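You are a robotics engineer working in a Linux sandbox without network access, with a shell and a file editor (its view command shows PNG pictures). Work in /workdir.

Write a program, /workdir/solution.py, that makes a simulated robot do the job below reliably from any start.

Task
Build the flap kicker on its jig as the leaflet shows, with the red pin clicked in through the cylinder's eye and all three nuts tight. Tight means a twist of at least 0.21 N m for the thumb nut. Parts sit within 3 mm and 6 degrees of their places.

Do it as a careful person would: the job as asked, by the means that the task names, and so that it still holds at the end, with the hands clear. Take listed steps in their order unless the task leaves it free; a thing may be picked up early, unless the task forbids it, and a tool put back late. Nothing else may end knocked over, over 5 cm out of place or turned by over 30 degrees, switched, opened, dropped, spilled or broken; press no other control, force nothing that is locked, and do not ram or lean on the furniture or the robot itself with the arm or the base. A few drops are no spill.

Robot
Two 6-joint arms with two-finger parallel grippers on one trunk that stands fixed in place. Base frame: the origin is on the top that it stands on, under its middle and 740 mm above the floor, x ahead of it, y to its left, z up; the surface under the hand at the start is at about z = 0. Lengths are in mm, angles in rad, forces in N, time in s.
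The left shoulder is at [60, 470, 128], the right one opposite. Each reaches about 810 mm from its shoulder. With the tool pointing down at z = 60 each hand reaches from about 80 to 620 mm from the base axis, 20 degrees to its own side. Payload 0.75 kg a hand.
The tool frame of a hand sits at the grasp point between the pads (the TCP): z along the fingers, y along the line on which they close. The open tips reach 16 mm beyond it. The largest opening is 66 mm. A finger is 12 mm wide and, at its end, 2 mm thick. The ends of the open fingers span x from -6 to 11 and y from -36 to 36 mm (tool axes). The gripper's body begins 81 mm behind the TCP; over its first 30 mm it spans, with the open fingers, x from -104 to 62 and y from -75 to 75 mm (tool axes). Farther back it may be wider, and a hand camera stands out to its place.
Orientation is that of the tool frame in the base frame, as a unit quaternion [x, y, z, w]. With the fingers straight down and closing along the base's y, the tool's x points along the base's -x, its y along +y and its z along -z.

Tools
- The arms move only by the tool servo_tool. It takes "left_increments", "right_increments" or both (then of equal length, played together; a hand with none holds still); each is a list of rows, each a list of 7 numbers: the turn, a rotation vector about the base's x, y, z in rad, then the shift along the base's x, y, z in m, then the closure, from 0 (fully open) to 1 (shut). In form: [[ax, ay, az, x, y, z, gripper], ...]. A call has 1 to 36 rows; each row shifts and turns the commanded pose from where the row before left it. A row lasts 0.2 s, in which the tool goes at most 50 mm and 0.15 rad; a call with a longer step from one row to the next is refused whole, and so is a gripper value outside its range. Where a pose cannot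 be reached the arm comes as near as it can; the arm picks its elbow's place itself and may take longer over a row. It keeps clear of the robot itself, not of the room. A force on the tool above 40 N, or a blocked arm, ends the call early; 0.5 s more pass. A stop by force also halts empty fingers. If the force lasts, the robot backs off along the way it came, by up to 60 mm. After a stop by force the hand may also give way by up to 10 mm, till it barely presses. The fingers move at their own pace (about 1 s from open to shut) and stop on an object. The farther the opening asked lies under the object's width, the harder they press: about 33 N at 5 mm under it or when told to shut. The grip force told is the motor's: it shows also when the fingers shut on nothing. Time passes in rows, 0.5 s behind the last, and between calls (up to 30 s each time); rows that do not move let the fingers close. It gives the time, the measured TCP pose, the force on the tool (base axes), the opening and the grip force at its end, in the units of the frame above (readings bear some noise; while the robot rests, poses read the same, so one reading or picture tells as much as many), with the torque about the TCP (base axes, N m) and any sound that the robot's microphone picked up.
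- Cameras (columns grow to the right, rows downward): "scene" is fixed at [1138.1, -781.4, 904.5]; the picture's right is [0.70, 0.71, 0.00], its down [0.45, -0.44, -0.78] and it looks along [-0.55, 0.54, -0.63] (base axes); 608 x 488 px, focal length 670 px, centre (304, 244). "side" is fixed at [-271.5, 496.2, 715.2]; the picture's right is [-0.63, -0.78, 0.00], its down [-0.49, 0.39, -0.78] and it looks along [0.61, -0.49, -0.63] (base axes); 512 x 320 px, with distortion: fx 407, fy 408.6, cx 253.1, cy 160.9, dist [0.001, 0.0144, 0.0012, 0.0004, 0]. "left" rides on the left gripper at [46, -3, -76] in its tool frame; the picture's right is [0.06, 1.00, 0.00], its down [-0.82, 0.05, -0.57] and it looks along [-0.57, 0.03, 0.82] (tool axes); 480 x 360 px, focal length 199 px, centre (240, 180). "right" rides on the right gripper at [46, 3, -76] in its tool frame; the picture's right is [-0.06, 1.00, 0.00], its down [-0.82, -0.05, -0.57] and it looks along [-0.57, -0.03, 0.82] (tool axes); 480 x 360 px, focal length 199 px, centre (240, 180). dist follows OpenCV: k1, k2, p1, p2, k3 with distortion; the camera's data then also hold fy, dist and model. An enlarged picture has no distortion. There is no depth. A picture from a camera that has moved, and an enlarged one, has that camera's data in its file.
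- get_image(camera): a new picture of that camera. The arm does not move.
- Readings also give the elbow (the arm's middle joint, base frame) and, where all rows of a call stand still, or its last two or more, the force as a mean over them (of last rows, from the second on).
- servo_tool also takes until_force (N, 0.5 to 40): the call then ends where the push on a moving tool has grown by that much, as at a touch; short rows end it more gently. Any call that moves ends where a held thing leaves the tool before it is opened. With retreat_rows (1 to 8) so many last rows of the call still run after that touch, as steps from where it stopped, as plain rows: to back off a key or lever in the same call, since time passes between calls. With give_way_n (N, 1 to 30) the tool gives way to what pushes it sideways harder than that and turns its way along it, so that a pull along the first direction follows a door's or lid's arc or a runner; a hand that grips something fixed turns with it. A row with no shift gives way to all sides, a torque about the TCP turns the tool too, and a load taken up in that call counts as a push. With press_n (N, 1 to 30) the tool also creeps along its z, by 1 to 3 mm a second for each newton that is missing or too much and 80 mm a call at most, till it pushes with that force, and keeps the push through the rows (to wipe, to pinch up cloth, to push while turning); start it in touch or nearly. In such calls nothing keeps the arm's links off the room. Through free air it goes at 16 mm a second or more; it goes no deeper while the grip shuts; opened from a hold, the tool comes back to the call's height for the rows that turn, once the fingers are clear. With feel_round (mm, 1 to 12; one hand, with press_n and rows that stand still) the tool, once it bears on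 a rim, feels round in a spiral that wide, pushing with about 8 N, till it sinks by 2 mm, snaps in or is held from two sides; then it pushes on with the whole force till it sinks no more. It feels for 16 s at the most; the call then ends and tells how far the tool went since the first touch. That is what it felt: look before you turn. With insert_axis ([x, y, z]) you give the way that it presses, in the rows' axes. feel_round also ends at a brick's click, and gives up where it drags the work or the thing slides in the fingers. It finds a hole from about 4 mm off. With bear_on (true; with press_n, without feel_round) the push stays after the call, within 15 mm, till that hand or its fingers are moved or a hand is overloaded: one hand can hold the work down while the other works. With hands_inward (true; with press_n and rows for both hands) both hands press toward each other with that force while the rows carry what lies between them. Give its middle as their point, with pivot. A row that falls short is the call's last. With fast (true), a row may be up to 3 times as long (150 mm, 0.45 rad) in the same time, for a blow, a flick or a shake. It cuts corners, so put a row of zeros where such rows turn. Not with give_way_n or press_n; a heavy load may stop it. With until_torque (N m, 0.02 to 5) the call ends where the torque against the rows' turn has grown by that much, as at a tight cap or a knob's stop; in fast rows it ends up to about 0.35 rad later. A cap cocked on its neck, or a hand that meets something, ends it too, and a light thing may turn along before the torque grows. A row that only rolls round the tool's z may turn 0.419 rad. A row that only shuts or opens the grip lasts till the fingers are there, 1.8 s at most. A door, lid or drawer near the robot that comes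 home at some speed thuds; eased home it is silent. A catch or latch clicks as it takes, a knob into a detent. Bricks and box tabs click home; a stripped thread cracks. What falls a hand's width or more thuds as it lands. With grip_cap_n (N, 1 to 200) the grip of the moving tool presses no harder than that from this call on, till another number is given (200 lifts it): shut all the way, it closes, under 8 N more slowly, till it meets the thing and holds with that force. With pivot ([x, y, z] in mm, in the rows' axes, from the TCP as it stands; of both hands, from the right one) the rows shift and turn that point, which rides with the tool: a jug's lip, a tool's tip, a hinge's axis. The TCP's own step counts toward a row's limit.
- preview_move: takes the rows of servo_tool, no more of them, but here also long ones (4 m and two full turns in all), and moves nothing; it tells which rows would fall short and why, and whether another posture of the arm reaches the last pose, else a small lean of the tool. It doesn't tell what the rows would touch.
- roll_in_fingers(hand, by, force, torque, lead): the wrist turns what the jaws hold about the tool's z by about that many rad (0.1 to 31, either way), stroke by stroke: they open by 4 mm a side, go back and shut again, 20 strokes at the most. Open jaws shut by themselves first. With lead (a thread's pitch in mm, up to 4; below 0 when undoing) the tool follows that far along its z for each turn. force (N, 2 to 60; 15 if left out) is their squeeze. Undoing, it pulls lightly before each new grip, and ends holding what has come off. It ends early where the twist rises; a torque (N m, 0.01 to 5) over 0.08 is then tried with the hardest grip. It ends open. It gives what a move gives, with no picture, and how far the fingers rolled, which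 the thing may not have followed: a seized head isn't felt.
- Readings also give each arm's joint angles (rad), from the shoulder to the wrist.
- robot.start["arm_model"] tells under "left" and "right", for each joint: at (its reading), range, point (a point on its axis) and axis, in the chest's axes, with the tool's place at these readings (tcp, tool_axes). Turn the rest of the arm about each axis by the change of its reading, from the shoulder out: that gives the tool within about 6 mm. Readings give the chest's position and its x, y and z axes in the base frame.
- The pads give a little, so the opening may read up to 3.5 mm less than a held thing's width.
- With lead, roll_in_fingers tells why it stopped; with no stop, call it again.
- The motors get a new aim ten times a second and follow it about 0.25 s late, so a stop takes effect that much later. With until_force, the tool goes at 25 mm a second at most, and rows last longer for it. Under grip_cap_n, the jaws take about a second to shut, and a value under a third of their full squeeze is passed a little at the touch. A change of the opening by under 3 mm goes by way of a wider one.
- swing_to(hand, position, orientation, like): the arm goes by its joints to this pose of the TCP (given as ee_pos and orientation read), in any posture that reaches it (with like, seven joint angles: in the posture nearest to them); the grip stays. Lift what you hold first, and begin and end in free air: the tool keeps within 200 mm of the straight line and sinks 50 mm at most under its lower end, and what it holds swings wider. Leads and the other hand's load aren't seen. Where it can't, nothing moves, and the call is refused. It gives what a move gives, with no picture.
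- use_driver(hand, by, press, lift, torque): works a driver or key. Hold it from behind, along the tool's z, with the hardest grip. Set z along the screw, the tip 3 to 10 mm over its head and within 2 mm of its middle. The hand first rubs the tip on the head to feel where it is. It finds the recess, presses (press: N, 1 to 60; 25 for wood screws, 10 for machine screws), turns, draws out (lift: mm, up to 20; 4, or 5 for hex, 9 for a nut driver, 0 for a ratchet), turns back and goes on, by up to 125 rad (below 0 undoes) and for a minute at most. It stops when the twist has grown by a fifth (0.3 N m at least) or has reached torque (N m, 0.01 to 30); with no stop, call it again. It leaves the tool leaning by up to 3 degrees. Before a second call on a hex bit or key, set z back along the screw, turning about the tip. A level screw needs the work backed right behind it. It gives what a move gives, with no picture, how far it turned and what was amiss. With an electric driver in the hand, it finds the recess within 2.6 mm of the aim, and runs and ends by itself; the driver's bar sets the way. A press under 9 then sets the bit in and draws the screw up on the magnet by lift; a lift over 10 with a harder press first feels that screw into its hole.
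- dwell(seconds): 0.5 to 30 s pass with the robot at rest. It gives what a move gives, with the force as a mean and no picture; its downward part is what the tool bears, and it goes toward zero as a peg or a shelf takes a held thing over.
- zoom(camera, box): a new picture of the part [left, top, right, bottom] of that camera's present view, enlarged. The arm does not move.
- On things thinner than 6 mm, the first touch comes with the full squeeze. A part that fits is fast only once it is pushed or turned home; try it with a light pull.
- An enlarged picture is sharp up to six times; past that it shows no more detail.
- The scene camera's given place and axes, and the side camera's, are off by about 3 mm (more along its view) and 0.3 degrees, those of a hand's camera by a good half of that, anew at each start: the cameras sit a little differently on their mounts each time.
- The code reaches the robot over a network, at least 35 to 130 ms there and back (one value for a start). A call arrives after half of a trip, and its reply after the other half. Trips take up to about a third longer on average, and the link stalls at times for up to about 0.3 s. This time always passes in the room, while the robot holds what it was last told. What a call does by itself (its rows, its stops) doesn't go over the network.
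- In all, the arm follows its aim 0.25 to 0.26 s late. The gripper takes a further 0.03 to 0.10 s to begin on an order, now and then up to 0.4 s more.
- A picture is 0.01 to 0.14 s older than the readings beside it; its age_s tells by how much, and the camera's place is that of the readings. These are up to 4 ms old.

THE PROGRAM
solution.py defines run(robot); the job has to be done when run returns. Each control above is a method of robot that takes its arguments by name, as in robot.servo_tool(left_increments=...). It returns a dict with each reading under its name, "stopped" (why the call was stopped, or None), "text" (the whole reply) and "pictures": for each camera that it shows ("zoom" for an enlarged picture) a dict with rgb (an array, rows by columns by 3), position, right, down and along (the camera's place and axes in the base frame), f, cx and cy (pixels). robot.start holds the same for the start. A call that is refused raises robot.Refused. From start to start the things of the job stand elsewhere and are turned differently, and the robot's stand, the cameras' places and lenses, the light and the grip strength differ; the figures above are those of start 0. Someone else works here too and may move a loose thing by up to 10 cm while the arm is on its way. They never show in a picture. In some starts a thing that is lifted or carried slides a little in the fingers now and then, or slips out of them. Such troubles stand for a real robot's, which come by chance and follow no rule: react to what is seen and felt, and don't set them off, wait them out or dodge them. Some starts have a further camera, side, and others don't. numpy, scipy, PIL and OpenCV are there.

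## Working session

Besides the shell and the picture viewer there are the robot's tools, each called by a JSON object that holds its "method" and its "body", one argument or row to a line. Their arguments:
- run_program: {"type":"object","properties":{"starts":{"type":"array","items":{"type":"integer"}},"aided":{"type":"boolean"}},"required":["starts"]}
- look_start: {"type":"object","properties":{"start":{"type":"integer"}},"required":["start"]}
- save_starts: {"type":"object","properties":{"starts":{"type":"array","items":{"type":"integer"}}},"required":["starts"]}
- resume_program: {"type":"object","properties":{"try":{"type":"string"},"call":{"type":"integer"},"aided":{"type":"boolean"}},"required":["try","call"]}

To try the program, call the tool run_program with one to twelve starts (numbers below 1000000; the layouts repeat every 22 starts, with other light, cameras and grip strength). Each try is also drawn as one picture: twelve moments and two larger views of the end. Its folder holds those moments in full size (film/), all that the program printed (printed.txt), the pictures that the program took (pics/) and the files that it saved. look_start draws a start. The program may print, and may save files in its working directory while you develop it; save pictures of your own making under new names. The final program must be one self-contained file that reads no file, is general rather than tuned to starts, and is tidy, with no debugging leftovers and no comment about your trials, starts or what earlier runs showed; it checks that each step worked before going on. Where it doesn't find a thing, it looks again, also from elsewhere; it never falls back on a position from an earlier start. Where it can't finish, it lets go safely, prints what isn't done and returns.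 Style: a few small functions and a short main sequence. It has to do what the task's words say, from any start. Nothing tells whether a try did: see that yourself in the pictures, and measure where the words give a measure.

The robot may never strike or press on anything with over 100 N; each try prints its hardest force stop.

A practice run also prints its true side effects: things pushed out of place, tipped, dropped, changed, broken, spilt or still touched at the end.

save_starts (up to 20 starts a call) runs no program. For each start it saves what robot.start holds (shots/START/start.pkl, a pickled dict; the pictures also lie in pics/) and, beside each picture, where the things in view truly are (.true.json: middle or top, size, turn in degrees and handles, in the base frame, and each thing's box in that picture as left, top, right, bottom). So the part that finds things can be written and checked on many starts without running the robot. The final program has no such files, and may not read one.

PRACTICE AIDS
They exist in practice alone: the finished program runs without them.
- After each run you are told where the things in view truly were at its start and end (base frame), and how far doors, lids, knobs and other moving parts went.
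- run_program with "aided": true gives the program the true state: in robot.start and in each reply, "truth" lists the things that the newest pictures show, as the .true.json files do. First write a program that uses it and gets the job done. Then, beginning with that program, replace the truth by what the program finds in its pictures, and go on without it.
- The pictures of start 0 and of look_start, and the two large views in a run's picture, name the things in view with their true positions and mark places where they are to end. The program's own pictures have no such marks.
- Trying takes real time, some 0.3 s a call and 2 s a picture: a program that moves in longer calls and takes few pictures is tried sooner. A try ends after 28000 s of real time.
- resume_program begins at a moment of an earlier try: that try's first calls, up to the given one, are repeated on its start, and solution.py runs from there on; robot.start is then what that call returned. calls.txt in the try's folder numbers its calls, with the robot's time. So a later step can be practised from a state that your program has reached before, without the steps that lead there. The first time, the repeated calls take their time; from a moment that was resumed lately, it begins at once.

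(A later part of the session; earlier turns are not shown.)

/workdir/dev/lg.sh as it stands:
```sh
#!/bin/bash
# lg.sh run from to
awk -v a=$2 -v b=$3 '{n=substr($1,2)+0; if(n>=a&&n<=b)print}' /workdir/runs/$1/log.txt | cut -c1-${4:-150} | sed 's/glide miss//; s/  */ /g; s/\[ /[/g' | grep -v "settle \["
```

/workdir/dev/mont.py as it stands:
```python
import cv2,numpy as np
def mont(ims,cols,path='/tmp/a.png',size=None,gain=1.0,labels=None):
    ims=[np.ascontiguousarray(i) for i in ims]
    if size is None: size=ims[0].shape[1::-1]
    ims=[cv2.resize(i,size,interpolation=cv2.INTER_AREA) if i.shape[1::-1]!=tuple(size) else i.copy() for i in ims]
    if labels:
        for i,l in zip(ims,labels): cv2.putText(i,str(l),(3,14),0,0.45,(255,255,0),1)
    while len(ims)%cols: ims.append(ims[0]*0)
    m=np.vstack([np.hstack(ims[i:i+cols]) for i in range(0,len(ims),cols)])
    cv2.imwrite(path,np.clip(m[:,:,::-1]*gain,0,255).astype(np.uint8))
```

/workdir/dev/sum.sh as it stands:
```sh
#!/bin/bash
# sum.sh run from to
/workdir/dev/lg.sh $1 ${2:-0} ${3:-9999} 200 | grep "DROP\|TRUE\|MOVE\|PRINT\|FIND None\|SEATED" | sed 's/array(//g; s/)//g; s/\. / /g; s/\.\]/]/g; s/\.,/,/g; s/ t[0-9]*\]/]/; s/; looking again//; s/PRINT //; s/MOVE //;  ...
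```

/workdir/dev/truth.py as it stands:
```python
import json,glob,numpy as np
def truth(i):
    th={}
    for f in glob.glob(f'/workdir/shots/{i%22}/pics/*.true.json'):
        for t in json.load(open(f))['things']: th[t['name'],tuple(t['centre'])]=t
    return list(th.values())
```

{"method": "run_program", "body": {
  "starts": [22,23,24,25,26,27,28,29,30,31,32,33]
}}

```text
start 22: the program ran to its end; ended at 950 s after 575 calls; force stops 0; side effects: none; picture: runs/032_start22/film.png
truly, at the start (base frame, mm): spacer sleeve middle [448.0, -145.0, 13.0], turned 173.0 degrees; spacer sleeve middle [135.0, -118.0, 13.0], turned -51.0 degrees; pivot bush middle [495.0, -140.0, 20.0], turned 172.0 degrees; flap finger middle [128.0, -6.0, 13.0], turned -96.0 degrees; nose roller middle [147.0, -204.0, 12.0], turned 41.0 degrees; air cylinder middle [514.0, -401.0, 18.0], turned 169.0 degrees; cheek plate middle [291.0, 195.0, 22.0], turned 4.0 degrees; lock pin middle [501.0, 240.0, 7.0], turned -80.0 degrees; thumb nut middle [511.0, 24.0, 9.0], turned 174.0 degrees; thumb nut middle [398.0, 325.0, 9.0], turned -69.0 degrees; thumb nut middle [314.0, 300.0, 9.0], turned -60.0 degrees; plywood rest middle [290.0, 198.0, 9.0], turned -86.0 degrees; pin block middle [250.0, 335.0, 17.0], turned -90.0 degrees; leaflet middle [681.0, -7.0, 133.0], turned -89.0 degrees
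truly, at the end (base frame, mm): spacer sleeve middle [288.0, 26.0, 43.0], turned -124.0 degrees; spacer sleeve middle [265.0, -78.0, 43.0], turned -66.0 degrees; pivot bush middle [307.0, 72.0, 43.0], turned -143.0 degrees; flap finger middle [256.0, -135.0, 43.0], turned -71.0 degrees; nose roller middle [301.0, -176.0, 42.0], turned 9.0 degrees; air cylinder middle [337.0, -56.0, 47.0], turned -28.0 degrees; cheek plate middle [282.0, -50.0, 60.0], turned -90.0 degrees; lock pin middle [268.0, -20.0, 49.0], turned 115.0 degrees; thumb nut middle [300.0, -176.0, 72.0], turned 166.0 degrees; thumb nut middle [287.0, 26.0, 72.0], turned -153.0 degrees; thumb nut middle [265.0, -78.0, 72.0], turned -150.0 degrees; pin block middle [250.0, 335.0, 17.0], turned -90.0 degrees; plywood rest middle [290.0, 198.0, 9.0], turned -86.0 degrees
the fingers did not close on the flap finger; looking again
The flap kicker is built.
calls 575 t 950.1

start 23: the program ran to its end; ended at 1736 s after 1639 calls; force stops 1, the hardest at 40 N; side effects: none; picture: runs/032_start23/film.png
truly, at the start (base frame, mm): spacer sleeve middle [237.0, -518.0, 13.0], turned -155.0 degrees; spacer sleeve middle [277.0, -392.0, 13.0], turned -18.0 degrees; pivot bush middle [102.0, -145.0, 20.0], turned -73.0 degrees; flap finger middle [416.0, -137.0, 13.0], turned -3.0 degrees; nose roller middle [162.0, -242.0, 12.0], turned -23.0 degrees; air cylinder middle [379.0, -374.0, 18.0], turned 67.0 degrees; cheek plate middle [307.0, 147.0, 22.0], turned -13.0 degrees; lock pin middle [419.0, 314.0, 7.0], turned 158.0 degrees; thumb nut middle [527.0, 226.0, 9.0], turned -133.0 degrees; thumb nut middle [123.0, -14.0, 9.0], turned 49.0 degrees; thumb nut middle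 [9.0, 292.0, 9.0], turned 20.0 degrees; plywood rest middle [307.0, 150.0, 9.0], turned -103.0 degrees; leaflet middle [604.0, -31.0, 133.0], turned -88.0 degrees; pin block middle [200.0, 285.0, 17.0], turned -90.0 degrees
truly, at the end (base frame, mm): spacer sleeve middle [237.0, -518.0, 13.0], turned -155.0 degrees; spacer sleeve middle [238.0, -24.0, 43.0], turned 41.0 degrees; pivot bush middle [257.0, 23.0, 43.0], turned -88.0 degrees; flap finger middle [416.0, -137.0, 13.0], turned -3.0 degrees; nose roller middle [162.0, -242.0, 12.0], turned -23.0 degrees; air cylinder middle [379.0, -374.0, 18.0], turned 67.0 degrees; cheek plate middle [307.0, 147.0, 22.0], turned -13.0 degrees; lock pin middle [419.0, 314.0, 7.0], turned 158.0 degrees; thumb nut middle [527.0, 226.0, 9.0], turned -133.0 degrees; thumb nut middle [123.0, -14.0, 9.0], turned 49.0 degrees; thumb nut middle [9.0, 292.0, 9.0], turned 20.0 degrees; pin block middle [200.0, 285.0, 17.0], turned -90.0 degrees; plywood rest middle [307.0, 150.0, 9.0], turned -103.0 degrees
no hand can bring the sleeve to its place; looking again
the fingers did not close on the sleeve; looking again
the fingers did not close on the sleeve; looking again
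the sleeve is not where it was; looking again
the sleeve is not where it was; looking again
no hand can bring the sleeve to its place; looking again
the right arm was stopped: stopped in row 5 (right hand): the force on the tool passed its limit at 40 N (the readings are from after the stop); the commanded pose is now the measured one; looking again
the sleeve is not where it was; looking again
the sleeve is not to be found; looking again
the sleeve is not where it was; looking again
the sleeve is not to be found; looking again
the sleeve is not where it was; looking again
the sleeve is not to be found; looking again
the sleeve is not to be found; looking again
Giving up: the sleeve could not be fitted
Not done: sleeve, roller, flap finger, cylinder, top plate, pin, nut, nut, nut
calls 1639 t 1735.7

start 24: the program ran to its end; ended at 929 s after 530 calls; force stops 0; side effects: none; picture: runs/032_start24/film.png
truly, at the start (base frame, mm): spacer sleeve middle [382.0, -291.0, 13.0], turned 121.0 degrees; spacer sleeve middle [196.0, -478.0, 13.0], turned -4.0 degrees; pivot bush middle [450.0, -157.0, 20.0], turned 83.0 degrees; flap finger middle [194.0, -257.0, 13.0], turned -8.0 degrees; nose roller middle [210.0, -104.0, 12.0], turned 32.0 degrees; air cylinder middle [367.0, -416.0, 18.0], turned -111.0 degrees; cheek plate middle [276.0, 221.0, 22.0], turned 2.0 degrees; lock pin middle [310.0, 414.0, 7.0], turned 3.0 degrees; thumb nut middle [85.0, 70.0, 9.0], turned 142.0 degrees; thumb nut middle [497.0, 384.0, 9.0], turned -30.0 degrees; thumb nut middle [524.0, 295.0, 9.0], turned -15.0 degrees; plywood rest middle [276.0, 224.0, 9.0], turned -88.0 degrees; pin block middle [250.0, 335.0, 17.0], turned -90.0 degrees; leaflet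 middle [629.0, 7.0, 133.0], turned -87.0 degrees
truly, at the end (base frame, mm): spacer sleeve middle [265.0, -77.0, 43.0], turned 105.0 degrees; spacer sleeve middle [288.0, 27.0, 43.0], turned -49.0 degrees; pivot bush middle [308.0, 72.0, 43.0], turned 129.0 degrees; flap finger middle [255.0, -135.0, 43.0], turned -70.0 degrees; nose roller middle [301.0, -176.0, 42.0], turned 92.0 degrees; air cylinder middle [337.0, -57.0, 47.0], turned -28.0 degrees; cheek plate middle [282.0, -50.0, 60.0], turned -90.0 degrees; lock pin middle [268.0, -20.0, 49.0], turned -50.0 degrees; thumb nut middle [300.0, -176.0, 72.0], turned 133.0 degrees; thumb nut middle [287.0, 26.0, 72.0], turned -118.0 degrees; thumb nut middle [265.0, -78.0, 72.0], turned -26.0 degrees; pin block middle [250.0, 335.0, 17.0], turned -90.0 degrees; plywood rest middle [276.0, 224.0, 9.0], turned -88.0 degrees
The flap kicker is built.
calls 530 t 929.4

start 25: the program ran to its end; ended at 924 s after 536 calls; force stops 0; side effects: none; picture: runs/032_start25/film.png
truly, at the start (base frame, mm): spacer sleeve middle [146.0, 21.0, 13.0], turned -172.0 degrees; spacer sleeve middle [58.0, -276.0, 13.0], turned 93.0 degrees; pivot bush middle [181.0, -73.0, 20.0], turned 18.0 degrees; flap finger middle [142.0, 105.0, 13.0], turned -104.0 degrees; nose roller middle [181.0, -288.0, 12.0], turned -143.0 degrees; air cylinder middle [373.0, -212.0, 18.0], turned -90.0 degrees; cheek plate middle [386.0, 273.0, 22.0], turned 0.0 degrees; lock pin middle [319.0, 444.0, 7.0], turned 152.0 degrees; thumb nut middle [107.0, 189.0, 9.0], turned -151.0 degrees; thumb nut middle [206.0, 178.0, 9.0], turned -29.0 degrees; thumb nut middle [483.0, 142.0, 9.0], turned 161.0 degrees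; plywood rest middle [386.0, 276.0, 9.0], turned -90.0 degrees; leaflet middle [651.0, -22.0, 133.0], turned -83.0 degrees; pin block middle [250.0, 435.0, 17.0], turned -90.0 degrees
truly, at the end (base frame, mm): spacer sleeve middle [266.0, 22.0, 43.0], turned -171.0 degrees; spacer sleeve middle [288.0, 126.0, 43.0], turned -132.0 degrees; pivot bush middle [307.0, 172.0, 43.0], turned -13.0 degrees; flap finger middle [256.0, -36.0, 43.0], turned -71.0 degrees; nose roller middle [300.0, -76.0, 42.0], turned -143.0 degrees; air cylinder middle [337.0, 44.0, 47.0], turned -28.0 degrees; cheek plate middle [282.0, 50.0, 60.0], turned -90.0 degrees; lock pin middle [268.0, 80.0, 49.0], turned 50.0 degrees; thumb nut middle [265.0, 22.0, 72.0], turned -158.0 degrees; thumb nut middle [287.0, 126.0, 72.0], turned -113.0 degrees; thumb nut middle [300.0, -76.0, 72.0], turned 110.0 degrees; pin block middle [250.0, 435.0, 17.0], turned -90.0 degrees; plywood rest middle [386.0, 276.0, 9.0], turned -90.0 degrees
The flap kicker is built.
calls 536 t 923.9

start 26: the program ran to its end; ended at 1031 s after 608 calls; force stops 0; side effects: none; picture: runs/032_start26/film.png
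truly, at the start (base frame, mm): spacer sleeve middle [430.0, -441.0, 13.0], turned -133.0 degrees; spacer sleeve middle [396.0, -258.0, 13.0], turned -129.0 degrees; pivot bush middle [140.0, -4.0, 20.0], turned 66.0 degrees; flap finger middle [264.0, -270.0, 13.0], turned -93.0 degrees; nose roller middle [176.0, -213.0, 12.0], turned -48.0 degrees; air cylinder middle [445.0, -216.0, 18.0], turned -91.0 degrees; cheek plate middle [341.0, 225.0, 22.0], turned -5.0 degrees; lock pin middle [543.0, 267.0, 7.0], turned 15.0 degrees; thumb nut middle [431.0, 457.0, 9.0], turned 51.0 degrees; thumb nut middle [447.0, 38.0, 9.0], turned -45.0 degrees; thumb nut middle [148.0, 204.0, 9.0], turned 85.0 degrees; plywood rest middle [341.0, 228.0, 9.0], turned -95.0 degrees; pin block middle [250.0, 335.0, 17.0], turned -90.0 degrees; leaflet middle [608.0, -151.0, 133.0], turned -84.0 degrees
truly, at the end (base frame, mm): spacer sleeve middle [287.0, 27.0, 43.0], turned -74.0 degrees; spacer sleeve middle [265.0, -78.0, 43.0], turned -69.0 degrees; pivot bush middle [307.0, 72.0, 43.0], turned 36.0 degrees; flap finger middle [256.0, -135.0, 43.0], turned -70.0 degrees; nose roller middle [301.0, -176.0, 42.0], turned -18.0 degrees; air cylinder middle [337.0, -56.0, 47.0], turned -28.0 degrees; cheek plate middle [282.0, -50.0, 60.0], turned -90.0 degrees; lock pin middle [268.0, -20.0, 49.0], turned 74.0 degrees; thumb nut middle [265.0, -78.0, 72.0], turned -111.0 degrees; thumb nut middle [300.0, -176.0, 72.0], turned 145.0 degrees; thumb nut middle [287.0, 26.0, 72.0], turned 81.0 degrees; pin block middle [250.0, 335.0, 17.0], turned -90.0 degrees; plywood rest middle [341.0, 228.0, 9.0], turned -95.0 degrees
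the pin has not clicked in; looking again
The flap kicker is built.
calls 608 t 1031.1

start 27: the program ran to its end; ended at 922 s after 561 calls; force stops 0; side effects: none; picture: runs/032_start27/film.png
truly, at the start (base frame, mm): spacer sleeve middle [163.0, -28.0, 13.0], turned -103.0 degrees; spacer sleeve middle [223.0, -444.0, 13.0], turned 44.0 degrees; pivot bush middle [272.0, -320.0, 20.0], turned 36.0 degrees; flap finger middle [454.0, -426.0, 13.0], turned 147.0 degrees; nose roller middle [91.0, -213.0, 12.0], turned -50.0 degrees; air cylinder middle [427.0, -253.0, 18.0], turned 48.0 degrees; cheek plate middle [316.0, 131.0, 22.0], turned 4.0 degrees; lock pin middle [55.0, 122.0, 7.0], turned 126.0 degrees; thumb nut middle [341.0, 278.0, 9.0], turned -163.0 degrees; thumb nut middle [460.0, -94.0, 9.0], turned 157.0 degrees; thumb nut middle [145.0, 362.0, 9.0], turned 84.0 degrees; plywood rest middle [315.0, 134.0, 9.0], turned -86.0 degrees; pin block middle [200.0, 285.0, 17.0], turned -90.0 degrees; leaflet middle [623.0, -173.0, 133.0], turned -91.0 degrees
truly, at the end (base frame, mm): spacer sleeve middle [215.0, -128.0, 43.0], turned -44.0 degrees; spacer sleeve middle [237.0, -24.0, 43.0], turned 105.0 degrees; pivot bush middle [258.0, 22.0, 43.0], turned 109.0 degrees; flap finger middle [206.0, -185.0, 43.0], turned -70.0 degrees; nose roller middle [250.0, -226.0, 42.0], turned -81.0 degrees; air cylinder middle [286.0, -106.0, 47.0], turned -28.0 degrees; cheek plate middle [232.0, -100.0, 60.0], turned -90.0 degrees; lock pin middle [218.0, -70.0, 49.0], turned -53.0 degrees; thumb nut middle [250.0, -226.0, 72.0], turned -115.0 degrees; thumb nut middle [237.0, -24.0, 72.0], turned 131.0 degrees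; thumb nut middle [215.0, -128.0, 72.0], turned -129.0 degrees; pin block middle [200.0, 285.0, 17.0], turned -90.0 degrees; plywood rest middle [315.0, 134.0, 9.0], turned -86.0 degrees
the bush is not where it was; looking again
The flap kicker is built.
calls 561 t 921.6

start 28: the program ran to its end; ended at 1043 s after 597 calls; force stops 0; side effects: none; picture: runs/032_start28/film.png
truly, at the start (base frame, mm): spacer sleeve middle [155.0, -48.0, 13.0], turned -119.0 degrees; spacer sleeve middle [215.0, -152.0, 13.0], turned 153.0 degrees; pivot bush middle [210.0, 37.0, 20.0], turned -89.0 degrees; flap finger middle [126.0, 24.0, 13.0], turned 23.0 degrees; nose roller middle [210.0, -331.0, 12.0], turned -147.0 degrees; air cylinder middle [479.0, -373.0, 18.0], turned -156.0 degrees; cheek plate middle [230.0, 268.0, 22.0], turned 22.0 degrees; lock pin middle [347.0, 563.0, 7.0], turned -170.0 degrees; thumb nut middle [474.0, 359.0, 9.0], turned -7.0 degrees; thumb nut middle [609.0, 374.0, 9.0], turned -103.0 degrees; thumb nut middle [428.0, 415.0, 9.0], turned 44.0 degrees; pin block middle [250.0, 435.0, 17.0], turned -90.0 degrees; plywood rest middle [229.0, 271.0, 9.0], turned -68.0 degrees
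truly, at the end (base frame, mm): spacer sleeve middle [265.0, 22.0, 43.0], turned -101.0 degrees; spacer sleeve middle [287.0, 125.0, 43.0], turned -163.0 degrees; pivot bush middle [307.0, 172.0, 43.0], turned 4.0 degrees; flap finger middle [256.0, -35.0, 43.0], turned -70.0 degrees; nose roller middle [300.0, -75.0, 42.0], turned -132.0 degrees; air cylinder middle [337.0, 44.0, 47.0], turned -28.0 degrees; cheek plate middle [282.0, 50.0, 60.0], turned -90.0 degrees; lock pin middle [268.0, 80.0, 49.0], turned -7.0 degrees; thumb nut middle [265.0, 22.0, 72.0], turned -141.0 degrees; thumb nut middle [287.0, 126.0, 72.0], turned 120.0 degrees; thumb nut middle [300.0, -76.0, 72.0], turned -22.0 degrees; pin block middle [250.0, 435.0, 17.0], turned -90.0 degrees; plywood rest middle [229.0, 270.0, 9.0], turned -68.0 degrees
the bush slipped out; looking again
the left arm was stopped: stopped in row 5 (left hand): the held thing left the tool; the commanded pose is now the measured one; looking again
The flap kicker is built.
calls 597 t 1043.3

start 29: the program ran to its end; ended at 1017 s after 589 calls; force stops 0; side effects: none; picture: runs/032_start29/film.png
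truly, at the start (base frame, mm): spacer sleeve middle [366.0, -357.0, 13.0], turned -29.0 degrees; spacer sleeve middle [197.0, -120.0, 13.0], turned 42.0 degrees; pivot bush middle [57.0, -263.0, 20.0], turned 104.0 degrees; flap finger middle [474.0, -246.0, 13.0], turned -10.0 degrees; nose roller middle [291.0, -240.0, 12.0], turned -53.0 degrees; air cylinder middle [452.0, -458.0, 18.0], turned -97.0 degrees; cheek plate middle [279.0, 199.0, 22.0], turned -6.0 degrees; lock pin middle [132.0, 335.0, 7.0], turned 37.0 degrees; thumb nut middle [211.0, 63.0, 9.0], turned 0.0 degrees; thumb nut middle [522.0, 339.0, 9.0], turned 18.0 degrees; thumb nut middle [330.0, 358.0, 9.0], turned -149.0 degrees; plywood rest middle [279.0, 202.0, 9.0], turned -96.0 degrees; leaflet middle [621.0, 59.0, 133.0], turned -87.0 degrees; pin block middle [250.0, 335.0, 17.0], turned -90.0 degrees
truly, at the end (base frame, mm): spacer sleeve middle [265.0, -79.0, 43.0], turned 28.0 degrees; spacer sleeve middle [287.0, 26.0, 43.0], turned 107.0 degrees; pivot bush middle [307.0, 72.0, 43.0], turned 45.0 degrees; flap finger middle [255.0, -135.0, 43.0], turned -71.0 degrees; nose roller middle [301.0, -176.0, 42.0], turned -84.0 degrees; air cylinder middle [337.0, -57.0, 47.0], turned -28.0 degrees; cheek plate middle [282.0, -49.0, 60.0], turned -90.0 degrees; lock pin middle [268.0, -20.0, 49.0], turned 102.0 degrees; thumb nut middle [287.0, 26.0, 72.0], turned 52.0 degrees; thumb nut middle [265.0, -78.0, 72.0], turned -14.0 degrees; thumb nut middle [300.0, -176.0, 72.0], turned -34.0 degrees; pin block middle [250.0, 335.0, 17.0], turned -90.0 degrees; plywood rest middle [279.0, 202.0, 9.0], turned -96.0 degrees
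the sleeve is not where it was; looking again
The flap kicker is built.
calls 589 t 1017.3

start 30: the program ran to its end; ended at 911 s after 540 calls; force stops 0; side effects: none; picture: runs/032_start30/film.png
truly, at the start (base frame, mm): spacer sleeve middle [448.0, -152.0, 13.0], turned -164.0 degrees; spacer sleeve middle [372.0, -276.0, 13.0], turned -113.0 degrees; pivot bush middle [272.0, -431.0, 20.0], turned 23.0 degrees; flap finger middle [458.0, -338.0, 13.0], turned -102.0 degrees; nose roller middle [71.0, -320.0, 12.0], turned -155.0 degrees; air cylinder middle [190.0, -119.0, 18.0], turned 111.0 degrees; cheek plate middle [239.0, 170.0, 22.0], turned 18.0 degrees; lock pin middle [496.0, 90.0, 7.0], turned -146.0 degrees; thumb nut middle [466.0, 271.0, 9.0], turned -170.0 degrees; thumb nut middle [149.0, 343.0, 9.0], turned -109.0 degrees; thumb nut middle [619.0, 254.0, 9.0], turned -95.0 degrees; plywood rest middle [238.0, 173.0, 9.0], turned -72.0 degrees; pin block middle [250.0, 335.0, 17.0], turned -90.0 degrees; leaflet middle [670.0, -95.0, 133.0], turned -88.0 degrees
truly, at the end (base frame, mm): spacer sleeve middle [265.0, -78.0, 43.0], turned -84.0 degrees; pivot bush middle [308.0, 72.0, 43.0], turned 82.0 degrees; flap finger middle [256.0, -135.0, 43.0], turned -71.0 degrees; nose roller middle [301.0, -177.0, 42.0], turned 160.0 degrees; air cylinder middle [337.0, -56.0, 47.0], turned -28.0 degrees; cheek plate middle [282.0, -50.0, 60.0], turned -90.0 degrees; lock pin middle [268.0, -20.0, 49.0], turned -18.0 degrees; thumb nut middle [287.0, 26.0, 72.0], turned 140.0 degrees; thumb nut middle [300.0, -176.0, 72.0], turned 60.0 degrees; thumb nut middle [265.0, -78.0, 72.0], turned -177.0 degrees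; pin block middle [250.0, 335.0, 17.0], turned -90.0 degrees; plywood rest middle [238.0, 173.0, 9.0], turned -72.0 degrees
The flap kicker is built.
calls 540 t 911.1

start 31: the program ran to its end; ended at 893 s after 540 calls; force stops 0; side effects: none; picture: runs/032_start31/film.png
truly, at the start (base frame, mm): spacer sleeve middle [502.0, -48.0, 13.0], turned -97.0 degrees; spacer sleeve middle [206.0, -203.0, 13.0], turned 16.0 degrees; pivot bush middle [135.0, -92.0, 20.0], turned -148.0 degrees; flap finger middle [467.0, -156.0, 13.0], turned 9.0 degrees; nose roller middle [127.0, -297.0, 12.0], turned 70.0 degrees; air cylinder middle [284.0, -334.0, 18.0], turned -4.0 degrees; cheek plate middle [364.0, 189.0, 22.0], turned 5.0 degrees; thumb nut middle [379.0, 375.0, 9.0], turned -26.0 degrees; thumb nut middle [324.0, 359.0, 9.0], turned -62.0 degrees; thumb nut middle [71.0, 205.0, 9.0], turned -51.0 degrees; plywood rest middle [363.0, 192.0, 9.0], turned -85.0 degrees; pin block middle [250.0, 335.0, 17.0], turned -90.0 degrees; leaflet middle [668.0, -73.0, 133.0], turned -87.0 degrees
truly, at the end (base frame, mm): spacer sleeve middle [266.0, -78.0, 43.0], turned -96.0 degrees; spacer sleeve middle [287.0, 26.0, 43.0], turned 61.0 degrees; pivot bush middle [307.0, 71.0, 43.0], turned -135.0 degrees; flap finger middle [256.0, -135.0, 43.0], turned -70.0 degrees; nose roller middle [301.0, -176.0, 42.0], turned 41.0 degrees; air cylinder middle [337.0, -57.0, 47.0], turned -28.0 degrees; cheek plate middle [282.0, -50.0, 60.0], turned -90.0 degrees; lock pin middle [268.0, -20.0, 49.0], turned -53.0 degrees; thumb nut middle [300.0, -176.0, 72.0], turned 67.0 degrees; thumb nut middle [265.0, -78.0, 72.0], turned 175.0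 degrees; thumb nut middle [287.0, 26.0, 72.0], turned -59.0 degrees; pin block middle [250.0, 335.0, 17.0], turned -90.0 degrees; plywood rest middle [363.0, 192.0, 9.0], turned -85.0 degrees
The flap kicker is built.
calls 540 t 893.3

start 32: the program ran to its end; ended at 974 s after 568 calls; force stops 0; side effects: none; picture: runs/032_start32/film.png
truly, at the start (base frame, mm): spacer sleeve middle [101.0, 18.0, 13.0], turned 41.0 degrees; spacer sleeve middle [237.0, -212.0, 13.0], turned -172.0 degrees; pivot bush middle [483.0, -205.0, 20.0], turned 100.0 degrees; flap finger middle [165.0, -197.0, 13.0], turned -33.0 degrees; nose roller middle [452.0, -32.0, 12.0], turned 146.0 degrees; air cylinder middle [377.0, -328.0, 18.0], turned 95.0 degrees; cheek plate middle [234.0, 269.0, 22.0], turned 3.0 degrees; lock pin middle [359.0, 510.0, 7.0], turned 166.0 degrees; thumb nut middle [184.0, 42.0, 9.0], turned 93.0 degrees; thumb nut middle [523.0, 10.0, 9.0], turned 145.0 degrees; thumb nut middle [512.0, 125.0, 9.0], turned 5.0 degrees; plywood rest middle [234.0, 272.0, 9.0], turned -87.0 degrees; pin block middle [250.0, 435.0, 17.0], turned -90.0 degrees; leaflet middle [671.0, 77.0, 133.0], turned -89.0 degrees
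truly, at the end (base frame, mm): spacer sleeve middle [265.0, 21.0, 43.0], turned -20.0 degrees; spacer sleeve middle [287.0, 126.0, 43.0], turned 40.0 degrees; pivot bush middle [308.0, 172.0, 43.0], turned 98.0 degrees; flap finger middle [256.0, -35.0, 43.0], turned -70.0 degrees; nose roller middle [301.0, -75.0, 42.0], turned -156.0 degrees; air cylinder middle [336.0, 44.0, 47.0], turned -28.0 degrees; cheek plate middle [282.0, 50.0, 60.0], turned -90.0 degrees; lock pin middle [268.0, 80.0, 49.0], turned 65.0 degrees; thumb nut middle [300.0, -76.0, 72.0], turned 102.0 degrees; thumb nut middle [265.0, 22.0, 72.0], turned 89.0 degrees; thumb nut middle [287.0, 126.0, 72.0], turned -29.0 degrees; pin block middle [250.0, 435.0, 17.0], turned -90.0 degrees; plywood rest middle [234.0, 272.0, 9.0], turned -87.0 degrees
the cylinder is not where it was; looking again
The flap kicker is built.
calls 568 t 974.4

start 33: the program ran to its end; ended at 1184 s after 775 calls; force stops 0; side effects: kick nut on the floor; picture: runs/032_start33/film.png
truly, at the start (base frame, mm): spacer sleeve middle [323.0, -182.0, 13.0], turned -21.0 degrees; spacer sleeve middle [301.0, -238.0, 13.0], turned -108.0 degrees; pivot bush middle [374.0, -283.0, 20.0], turned 17.0 degrees; flap finger middle [456.0, -15.0, 13.0], turned 3.0 degrees; nose roller middle [127.0, -118.0, 12.0], turned 6.0 degrees; air cylinder middle [190.0, -87.0, 18.0], turned 96.0 degrees; cheek plate middle [335.0, 312.0, 22.0], turned 0.0 degrees; lock pin middle [87.0, 199.0, 7.0], turned -2.0 degrees; thumb nut middle [214.0, 87.0, 9.0], turned 140.0 degrees; thumb nut middle [429.0, 410.0, 9.0], turned -66.0 degrees; thumb nut middle [487.0, 172.0, 9.0], turned -19.0 degrees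; plywood rest middle [335.0, 315.0, 9.0], turned -90.0 degrees; leaflet middle [652.0, 72.0, 133.0], turned -90.0 degrees; pin block middle [250.0, 435.0, 17.0], turned -90.0 degrees
truly, at the end (base frame, mm): spacer sleeve middle [287.0, 126.0, 43.0], turned -35.0 degrees; spacer sleeve middle [265.0, 22.0, 43.0], turned -77.0 degrees; pivot bush middle [307.0, 172.0, 43.0], turned -29.0 degrees; flap finger middle [255.0, -35.0, 43.0], turned -71.0 degrees; nose roller middle [301.0, -76.0, 42.0], turned 36.0 degrees; air cylinder middle [337.0, 44.0, 47.0], turned -28.0 degrees; cheek plate middle [282.0, 50.0, 60.0], turned -90.0 degrees; lock pin middle [268.0, 80.0, 49.0], turned 135.0 degrees; thumb nut middle [5098.0, 2132.0, -725.0], turned 8.0 degrees; thumb nut middle [429.0, 410.0, 9.0], turned -66.0 degrees; thumb nut middle [487.0, 172.0, 9.0], turned -19.0 degrees; pin block middle [250.0, 435.0, 17.0], turned -90.0 degrees; plywood rest middle [335.0, 315.0, 9.0], turned -90.0 degrees
the fingers did not close on the flap finger; looking again
the left arm was stopped: stopped in row 11 (left hand): the held thing left the tool; the commanded pose is now the measured one; looking again
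no hand can bring the nut to its place; looking again
no hand can bring the nut to its place; looking again
no hand can bring the nut to its place; looking again
no hand can bring the nut to its place; looking again
no hand can bring the nut to its place; looking again
the nut is not where it was; looking again
no hand can bring the nut to its place; looking again
the fingers did not close on the nut; looking again
no hand can bring the nut to its place; looking again
no hand can bring the nut to its place; looking again
no hand can bring the nut to its place; looking again
Giving up: the nut could not be fitted
Not done: nut, nut, nut
calls 775 t 1183.8
```

```bash
cd /workdir; dev/sum.sh 032_start23 | head -50; dev/lg.sh 032_start23 0 9999 | grep "FIND\|guesses" | cut -c1-130 | head -60
```

```text
[47] bush right tilt 0 0 [-106 -43 0] [52 122 23] True
[68] SEATED True 0.0
[68] sleeve right tilt 5 5 [71 -291 0] [32 76 30] True
[94] SEATED True 0.0
[108] FIND None
[120] FIND None
[132] FIND None
[139] FIND None
[146] FIND None
[157] FIND None
[192] FIND None
[204] FIND None
[216] FIND None
[223] FIND None
[228] FIND None
[240] FIND None
[254] FIND None
[271] sleeve right tilt 1 0 [124 -45 36] [-55 12 9] False
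[301] sleeve right tilt 0 0 [137 -22 37] [-55 12 9] False
[322] FIND None
[334] FIND None
[346] FIND None
[358] FIND None
[372] FIND None
[386] FIND None
[411] sleeve right tilt 47 45 [40 -160 37] [10 -28 30] True
[441] FIND None
[453] FIND None
[465] FIND None
[477] FIND None
[489] FIND None
[504] FIND None
[511] FIND None
[537] sleeve left tilt 0 15 [48 161 29] [-96 133 9] False
[554] FIND None
[566] FIND None
[578] FIND None
[592] FIND None
[606] FIND None
[620] FIND None
[633] FIND None
[647] FIND None
[655] FIND None
[669] FIND None
[680] FIND None
[707] FIND None
[742] FIND None
[767] FIND None
[779] FIND None
[802] sleeve right tilt 30 15 [125 -44 37] [-96 133 9] False
[98 t196] guesses [1.0, 0.96, 0.94, 0.89, 0.88, 0.87, 0.86, 0.86, 0.85, 0.85]
[108 t196] FIND None
[110 t205] guesses [1.08, 1.08, 0.96, 0.92, 0.88, 0.88, 0.87, 0.87, 0.87, 0.86]
[120 t205] FIND None
[122 t214] guesses [0.91, 0.88, 0.87, 0.86, 0.83, 0.78, 0.75, 0.75, 0.75, 0.75]
[132 t214] FIND None
[134 t224] guesses [0.91, 0.82, 0.78, 0.76, 0.76]
[139 t224] FIND None
[141 t231] guesses [0.78, 0.77, 0.76, 0.74, 0.74]
[146 t231] FIND None
[148 t238] guesses [1.09, 0.98, 0.98, 0.97, 0.96, 0.91, 0.91, 0.85, 0.77]
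[157 t238] FIND None
[161 t251] guesses [0.87, 0.85, 0.85, 0.84, 0.84, 0.84, 0.83, 0.83, 0.82, 0.81]
[171 t251] FIND (array([-94., 74., 9.]), array([-1., 0., 0.]))
[173 t262] guesses [0.79]
[175 t262] FIND (array([-94., 83., 10.]), array([-1. , 0. , -0.02]))
[182 t290] guesses [1.04, 0.97, 0.95, 0.91, 0.89, 0.88, 0.87, 0.85, 0.85, 0.84]
[192 t290] FIND None
[194 t300] guesses [1.08, 1.07, 0.98, 0.96, 0.92, 0.9, 0.89, 0.88, 0.88, 0.87]
[204 t300] FIND None
[206 t310] guesses [0.92, 0.86, 0.86, 0.84, 0.83, 0.78, 0.77, 0.75, 0.74, 0.74]
[216 t310] FIND None
[218 t319] guesses [0.94, 0.81, 0.77, 0.75, 0.75]
[223 t319] FIND None
[225 t325] guesses [0.75, 0.74, 0.74]
[228 t325] FIND None
[230 t330] guesses [1.07, 0.99, 0.97, 0.96, 0.96, 0.95, 0.95, 0.93, 0.87, 0.81]
[240 t330] FIND None
[244 t344] guesses [1.05, 0.88, 0.88, 0.87, 0.87, 0.87, 0.86, 0.85, 0.84, 0.84]
[254 t344] FIND None
[256 t353] guesses [1.06, 1.05, 0.98, 0.94, 0.93, 0.93, 0.91, 0.91, 0.88, 0.88]
[266 t353] FIND (array([116., -47., 37.]), array([-1., -0., -0.]))
[268 t363] guesses [0.86, 0.81, 0.78, 0.77, 0.75, 0.75]
[271 t363] FIND (array([124., -45., 36.]), array([-1. , 0.01, -0.01]))
[282 t393] guesses [1.09, 1.04, 0.98, 0.96, 0.9, 0.89, 0.89, 0.88, 0.88, 0.88]
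[292 t393] FIND (array([122., -48., 37.]), array([-1., -0., -0.]))
[294 t403] guesses [0.84, 0.84, 0.83, 0.8, 0.79, 0.78, 0.77, 0.75]
[301 t403] FIND (array([125., -45., 37.]), array([-1., 0., 0.]))
[312 t440] guesses [1.06, 1.05, 0.96, 0.95, 0.95, 0.93, 0.92, 0.92, 0.91, 0.9]
[322 t440] FIND None
[324 t448] guesses [0.97, 0.94, 0.94, 0.94, 0.9, 0.9, 0.88, 0.86, 0.86, 0.85]
[334 t448] FIND None
[336 t457] guesses [1.08, 0.91, 0.89, 0.88, 0.88, 0.88, 0.87, 0.87, 0.86, 0.86]
[346 t457] FIND None
[348 t466] guesses [0.89, 0.87, 0.87, 0.85, 0.83, 0.83, 0.83, 0.82, 0.79, 0.79]
[358 t466] FIND None
[362 t482] guesses [1.04, 0.97, 0.95, 0.93, 0.9, 0.88, 0.87, 0.86, 0.86, 0.86]
[372 t482] FIND None
[376 t496] guesses [1.0, 0.98, 0.95, 0.94, 0.91, 0.89, 0.85, 0.85, 0.84, 0.83]
[386 t496] FIND None
[388 t505] guesses [0.98, 0.92, 0.87, 0.86, 0.83, 0.81, 0.81, 0.8, 0.77, 0.76]
[398 t505] FIND (array([44., -161., 20.]), array([-1., 0., -0.]))
[400 t515] guesses [1.0, 0.95, 0.93, 0.87, 0.79, 0.78, 0.77, 0.76, 0.75, 0.75]
[411 t515] FIND (array([40., -160., 37.]), array([-1., 0., 0.]))
[418 t536] guesses [1.06, 1.04, 0.96, 0.96, 0.95, 0.95, 0.94, 0.9, 0.89, 0.89]
[428 t536] FIND (array([40., -160., 20.]), array([-1., 0., -0.]))
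[430 t546] guesses [0.99, 0.96, 0.9, 0.86, 0.83, 0.78, 0.78, 0.77, 0.75, 0.74]
[441 t546] FIND None
[443 t556] guesses [1.11, 1.06, 0.99, 0.99, 0.93, 0.91, 0.9, 0.88, 0.88, 0.88]
[453 t556] FIND None
```

View /workdir/runs/032_start23/film.png

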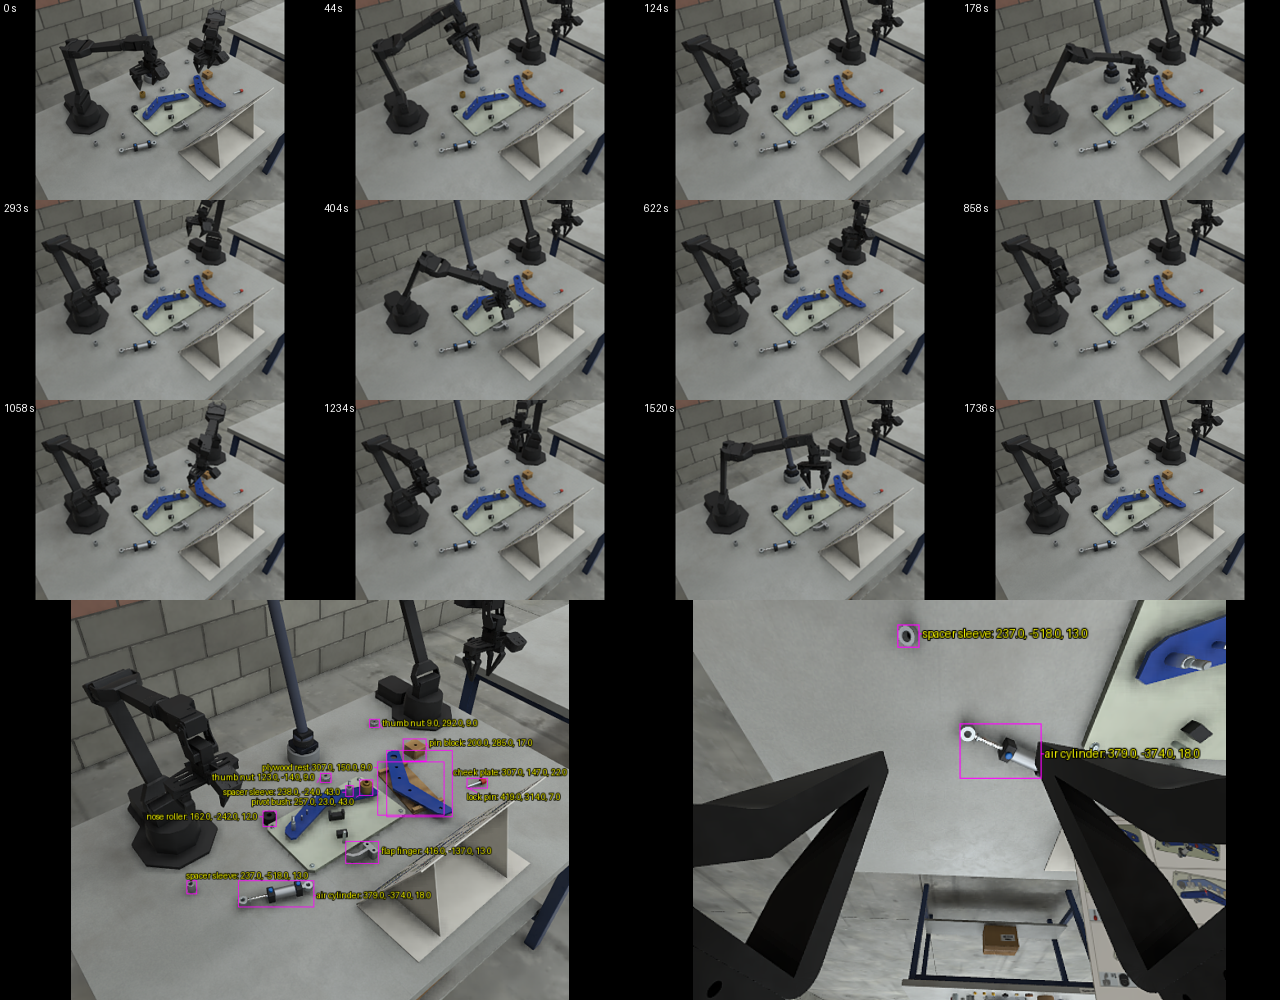

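```bash
cd /workdir; cat dev/m.py; cat dev/t_found.py | head -30; cat dev/load.py; ls runs/032_start23/v01[0-5]*find.jpg; ls runs/032_start23/pics | head -30 | tr '\n' ' '
```

```text
import sys,cv2; sys.path.insert(0,'/workdir/dev')
from mont import mont
import glob
# m.py run cols pat1 pat2...
run,cols=sys.argv[1],int(sys.argv[2]); fs=[f for p in sys.argv[3:] for f in sorted(glob.glob(f'/workdir/runs/{run}/{p}'))]
mont([cv2.imread(f)[...,::-1] for f in fs],cols,size=(480,360) if cols<4 else (360,270),labels=[f.split('/')[-1] for f in fs])
import sys,re,glob,collections,numpy as np
D=collections.defaultdict(list)
for f in [f for a in sys.argv[1:] for f in glob.glob(f'/workdir/runs/{a}/log.txt')]:
    k=None
    for l in open(f):
        m=re.search(r'CHECKPOINT (\d+)',l)
        if m: k=int(m[1])
        m=re.search(r'\] (see_\w+) found ([\d.]+)',l)
        if m: D[m[1],['bush','sleeve','sleeve','roller','finger','cyl','plate','pin','nut','nut','nut'][k] if k is not None else '?'].append(float(m[2]))
for w in sorted({k[0] for k in D}):
    print(w,' | '.join(f"{k[1]} {' '.join(str(int(x*100)) for x in np.sort(v)[:3])} m{int(100*np.median(v))}" for k,v in D.items() if k[0]==w))
import sys; sys.path.insert(0,'/workdir/dev')
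from harness import *
import main
from main import *
from mont import mont
from truth import truth
def thaw(pics):
    for p in pics:
        if p.tone is None: p.rgb=p.rgb.astype(np.float32); p.tone=16*np.sqrt(p.rgb)
def load(run,name='survey.pkl'):
    arms,pics,sv=pickle.load(open(f'/workdir/runs/{run}/{name}','rb')); thaw(pics); return arms,pics,sv
def draw(p,items,k=1,blockers=None):
    im=cv2.resize(np.clip(p.rgb,0,255).astype(np.uint8),None,fx=k,fy=k,interpolation=cv2.INTER_CUBIC)
    for n,(shape,T) in enumerate(items):
        e=shape.seen_from(carry(inv(T),p.place[:3,3])); P=carry(T,e[:,:3]); P=P[p.shows(P,[(p.gripper,p.tool)] if blockers is None else blockers)]
        for u in p.project(P)[0]: cv2.circle(im,(int((u[0]*k-.5)*16),int((u[1]*k-.5)*16)),10,[(255,0,0),(0,255,0),(255,255,0),(255,0,255)][n%4],-1,cv2.LINE_AA,4)
    return im
def mosaic(v,z):
    sums=np.zeros(v.xy.shape[:2]+(6,),np.float32)
    for p,f in v.pictures: v.merge(p,f,z,sums)
    m=sums/(sums[...,5:]+1e-4)
    return np.clip(m[::-1,::-1,2:5]*140,0,255).astype(np.uint8),np.clip(np.hypot(m[::-1,::-1,0],m[::-1,::-1,1])*255,0,255).astype(np.uint8)
def replay(run,hand):
    """list of (k, aims(n+1,6), q_before, q_after, reply)"""
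    side=1 if hand=='left' else -1
    L=pickle.load(open(f'/workdir/runs/{run}/calls.pkl','rb')); cmd=None; out=[]; q=None
    for k,(n,kw,r,t) in enumerate(L):
        q0=q
        if hand+'_joint angles' in r:
            T=links(np.delete(r[hand+'_joint angles'],2),side)[-1]; T[:3,3]=r[hand+'_ee_pos']; q=joints_for(T,side)
        if n=='swing_to' and kw['hand']==hand:
            cmd=shift(*kw['position']); cmd[:3,:3]=Rotation.from_quat(kw['orientation']).as_matrix()
        if n=='servo_tool' and hand+'_increments' in kw and cmd is not None:
            A=[joints_for(cmd,side)]
            for row in kw[hand+'_increments']:
                cmd[:3,:3]=Rotation.from_rotvec(row[:3]).as_matrix()@cmd[:3,:3]; cmd[:3,3]+=np.array(row[3:6])*1000; A.append(joints_for(cmd,side))
            out.append((k,np.array(A),q0,q,r))
    return out
def jig0(i):
    i%=22
    return np.array((255,-50) if i in(0,2,4,7,8,9,13,14,15,17) else (255,50) if i in (3,6,10,11,12,19) else (205,-100) if i in (1,5,16) else (255,-150))
NAMES={'cheek plate':'top plate','air cylinder':'cylinder','pivot bush':'bush','flap finger':'flap finger','lock pin':'pin','nose roller':'roller','thumb nut':'nut','spacer sleeve':'sleeve'}
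def true_pose(t,i):
    c=np.array(t['centre'],float); c[:2]-=jig0(i); n=t['name']; T=shift(c[0],c[1],0)@turn(Z,t['yaw']*DEGREE)
    if n=='cheek plate': return T@turn(Z,np.pi/2)@shift(-27,0,18)
    if n=='air cylinder': return T@shift(-76.25)
    if n=='flap finger': return T@shift(0,28.4)
    if n=='lock pin': return T@turn(Z,PINYAW)@shift(15)@PIN.rests[0]
    if n=='leaflet': return T@turn(Z,np.pi/2)@shift(-96)
    return T
PINYAW=-np.pi/2
class FakeArm(Arm):
    def __init__(s,name,i):
        s.name,s.side=name,1 if name=='left' else -1; s.base=shift(*-jig0(i)); s.offsets=np.zeros(6); s.q=PARKED.copy(); s.parked=True; s.shunned=[]; s.opening=66; s.closure=0
        s.mount=shift(46,-3*s.side,-76); s.mount[:3,:3]=Rotation.from_matrix(np.transpose([[0.06*s.side,1,0],[-.82,.05*s.side,-.57],[-.57,.03*s.side,.82]])).as_matrix()
def fake_bench(i):
    b=Bench.__new__(Bench); b.arms=[FakeArm('right',i),FakeArm('left',i)]; b.parts=leaflet_steps(); b.scenery=[]
    for t in truth(i):
        T=true_pose(t,i)
        if t['name']=='leaflet': b.scenery.append((leaflet_shape(),T))
        elif t['name']=='pin block': b.scenery.append((block_shape(),T))
        elif t['name'] in NAMES:
            p=next(p for p in b.parts if p.kind.name==NAMES[t['name']] and p.pose is None); p.pose=T
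            if p.kind is PLATE: b.scenery.append((REST,T))
    return b
class Still:
    """stand-in arm + picture from a saved look"""
    def __init__(s,l): s.l=l; s.q=l['q']; s.opening=l['opening']; s.name=l['arm']; s.mount=inv(l['tool'])@l['place']
    def tool(s,q=None): return s.l['tool']
    def picture(s):
        l=s.l; return Picture(s,dict(f=l['f'],cx=l['centre'][0],cy=l['centre'][1],rgb=l['rgb']))
def looks(*runs):
    for r in runs:
        for l in pickle.load(open(f'/workdir/runs/{r}/looks.pkl','rb')): l['run']=r; yield l
def vec(T): v=to_vector(T); return f'rot {(v[:3]/DEGREE).round(1)} xyz {v[3:].round(1)}'.replace('  ',' ')
class NoBench:
    def things(s,p=None): return [(JIG,shift())]
runs/032_start23/v0110_find.jpg
runs/032_start23/v0122_find.jpg
runs/032_start23/v0134_find.jpg
runs/032_start23/v0141_find.jpg
runs/032_start23/v0148_find.jpg
000_left.json 000_left.png 000_right.json 000_right.png 000_scene.json 000_scene.png 000_side.json 000_side.png 007_zoom.json 007_zoom.png 010_zoom.json 010_zoom.png 014_zoom.json 014_zoom.png 017_zoom.json 017_zoom.png 019_zoom.json 019_zoom.png 022_zoom.json 022_zoom.png 025_zoom.json 025_zoom.png 027_zoom.json 027_zoom.png 029_zoom.json 029_zoom.png 032_zoom.json 032_zoom.png 038_zoom.json 038_zoom.png 
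```

```bash
cd /workdir; python3 dev/m.py 032_start23 3 v0098_find.jpg v0110_find.jpg v0122_find.jpg v0134_find.jpg v0141_find.jpg v0148_find.jpg; dev/lg.sh 032_start23 123 146 | cut -c1-110
```

```text
[123 t214] see_loose found 0.23 rot [-0. -0. -0.16] xyz [4.29 0.79 -0. ]
[123 t214] see_loose found 0.46 rot [-0.84 -0.53 -3.67] xyz [4.73 -0.33 1.04]
[124 t214] see_loose found 0.27 rot [0. -0. 8.75] xyz [2.85 0.44 0. ]
[124 t214] see_loose found 0.36 rot [-0.41 0.43 0.02] xyz [-1.63 1.17 4.27]
[125 t214] see_loose found 0.36 rot [-0. 0. 8.87] xyz [2.38 0.56 -0. ]
[125 t214] see_loose found 0.36 rot [-0.14 0.91 -0.3 ] xyz [-1.02 -0.12 0.1 ]
[126 t214] see_loose found 0.28 rot [-0. 0. 13.14] xyz [2.43 0.84 0.01]
[126 t214] see_loose found 0.30 rot [-1.78 -0.34 2.98] xyz [0.73 -5.37 0.85]
[127 t214] see_loose found 0.39 rot [-0. -0. 2.01] xyz [5.95 0.91 0.02]
[127 t214] see_loose found 0.50 rot [1.39 -5.99 0.65] xyz [-0.06 0.08 -0.12]
[128 t214] see_loose found 0.28 rot [-0. 0. 5.25] xyz [-0.12 3.74 0. ]
[128 t214] see_loose found 0.28 rot [0.09 -0.01 0. ] xyz [-0.25 -0.8 0.27]
[129 t214] see_loose found 0.07 rot [0. 0. 2.66] xyz [0.18 -0.72 0.01]
[129 t214] see_loose found 0.06 rot [0.02 0.04 2.88] xyz [0.14 0.25 -0.03]
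[130 t214] see_loose found 0.17 rot [0. 0. -3.39] xyz [-0.48 -0.71 0. ]
[130 t214] see_loose found 0.22 rot [-7. -0.14 -0.14] xyz [0.36 -0.29 0.29]
[131 t214] see_loose found 0.14 rot [0. -0. 4.02] xyz [-0.86 -5.05 0.01]
[131 t214] see_loose found 0.27 rot [0.25 -2.4 -9.94] xyz [3.08 -2.02 0.36]
[132 t214] see_loose found 0.26 rot [0. -0. -6.71] xyz [-0.8 -3.76 -0. ]
[132 t214] see_loose found 0.29 rot [-0.19 0.05 -0.15] xyz [-0.97 -4.41 -0.09]
[132 t214] FIND None
[134 t224] guesses [0.91, 0.82, 0.78, 0.76, 0.76]
[135 t224] see_loose found 0.38 rot [0. 0. -0.23] xyz [5.81 1.26 0.04]
[135 t224] see_loose found 0.42 rot [-0.04 -1.47 -0.81] xyz [3.07 0.07 -0.14]
[136 t224] see_loose found 0.31 rot [-0. 0. -12.16] xyz [0.71 1.3 0.02]
[136 t224] see_loose found 0.31 rot [0. 0.05 -0.1 ] xyz [0.31 -0.01 0.04]
[137 t224] see_loose found 0.10 rot [-0. 0. -0.] xyz [0.35 0.36 0.01]
[137 t224] see_loose found 0.14 rot [-0.11 1.09 -0. ] xyz [5.46 -0.2 0.23]
[138 t224] see_loose found 0.34 rot [0. -0. 11.55] xyz [-0.87 -0.45 -0.01]
[138 t224] see_loose found 0.34 rot [0.01 0.23 0.17] xyz [-0.07 0.09 -0.21]
[139 t224] see_loose found 0.26 rot [-0. 0. 1.39] xyz [1.25 5.74 0.04]
[139 t224] see_loose found 0.28 rot [-0.54 0.3 -0.01] xyz [-0. 0. 0.06]
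[139 t224] FIND None
[141 t231] guesses [0.78, 0.77, 0.76, 0.74, 0.74]
[142 t231] see_loose found 0.41 rot [0. -0. -2.78] xyz [-2.77 0.2 0.02]
[142 t231] see_loose found 0.39 rot [-1.84 0.39 -1.03] xyz [1.36 -0.94 -3.79]
[143 t231] see_loose found 0.19 rot [0. 0. -5.78] xyz [0.29 -0.95 0.01]
[143 t231] see_loose found 0.21 rot [0.28 0.01 -0.28] xyz [0.02 -0.13 0.05]
[144 t231] see_loose found 0.24 rot [0. 0. 0.] xyz [0.09 0.01 -0.01]
[144 t231] see_loose found 0.26 rot [-6.97 0.66 0.04] xyz [0.64 1.03 -0.17]
[145 t231] see_loose found 0.37 rot [-0. -0. -0.39] xyz [-6.29 0.56 0.02]
[145 t231] see_loose found 0.38 rot [0. 0.22 0.21] xyz [-1.63 0.01 -0. ]
[146 t231] see_loose found 0.22 rot [-0. -0. 3.35] xyz [1.67 -1.23 0.01]
[146 t231] see_loose found 0.22 rot [0. 0.06 0.02] xyz [2.1 -2.07 -0.2 ]
[146 t231] FIND None
```

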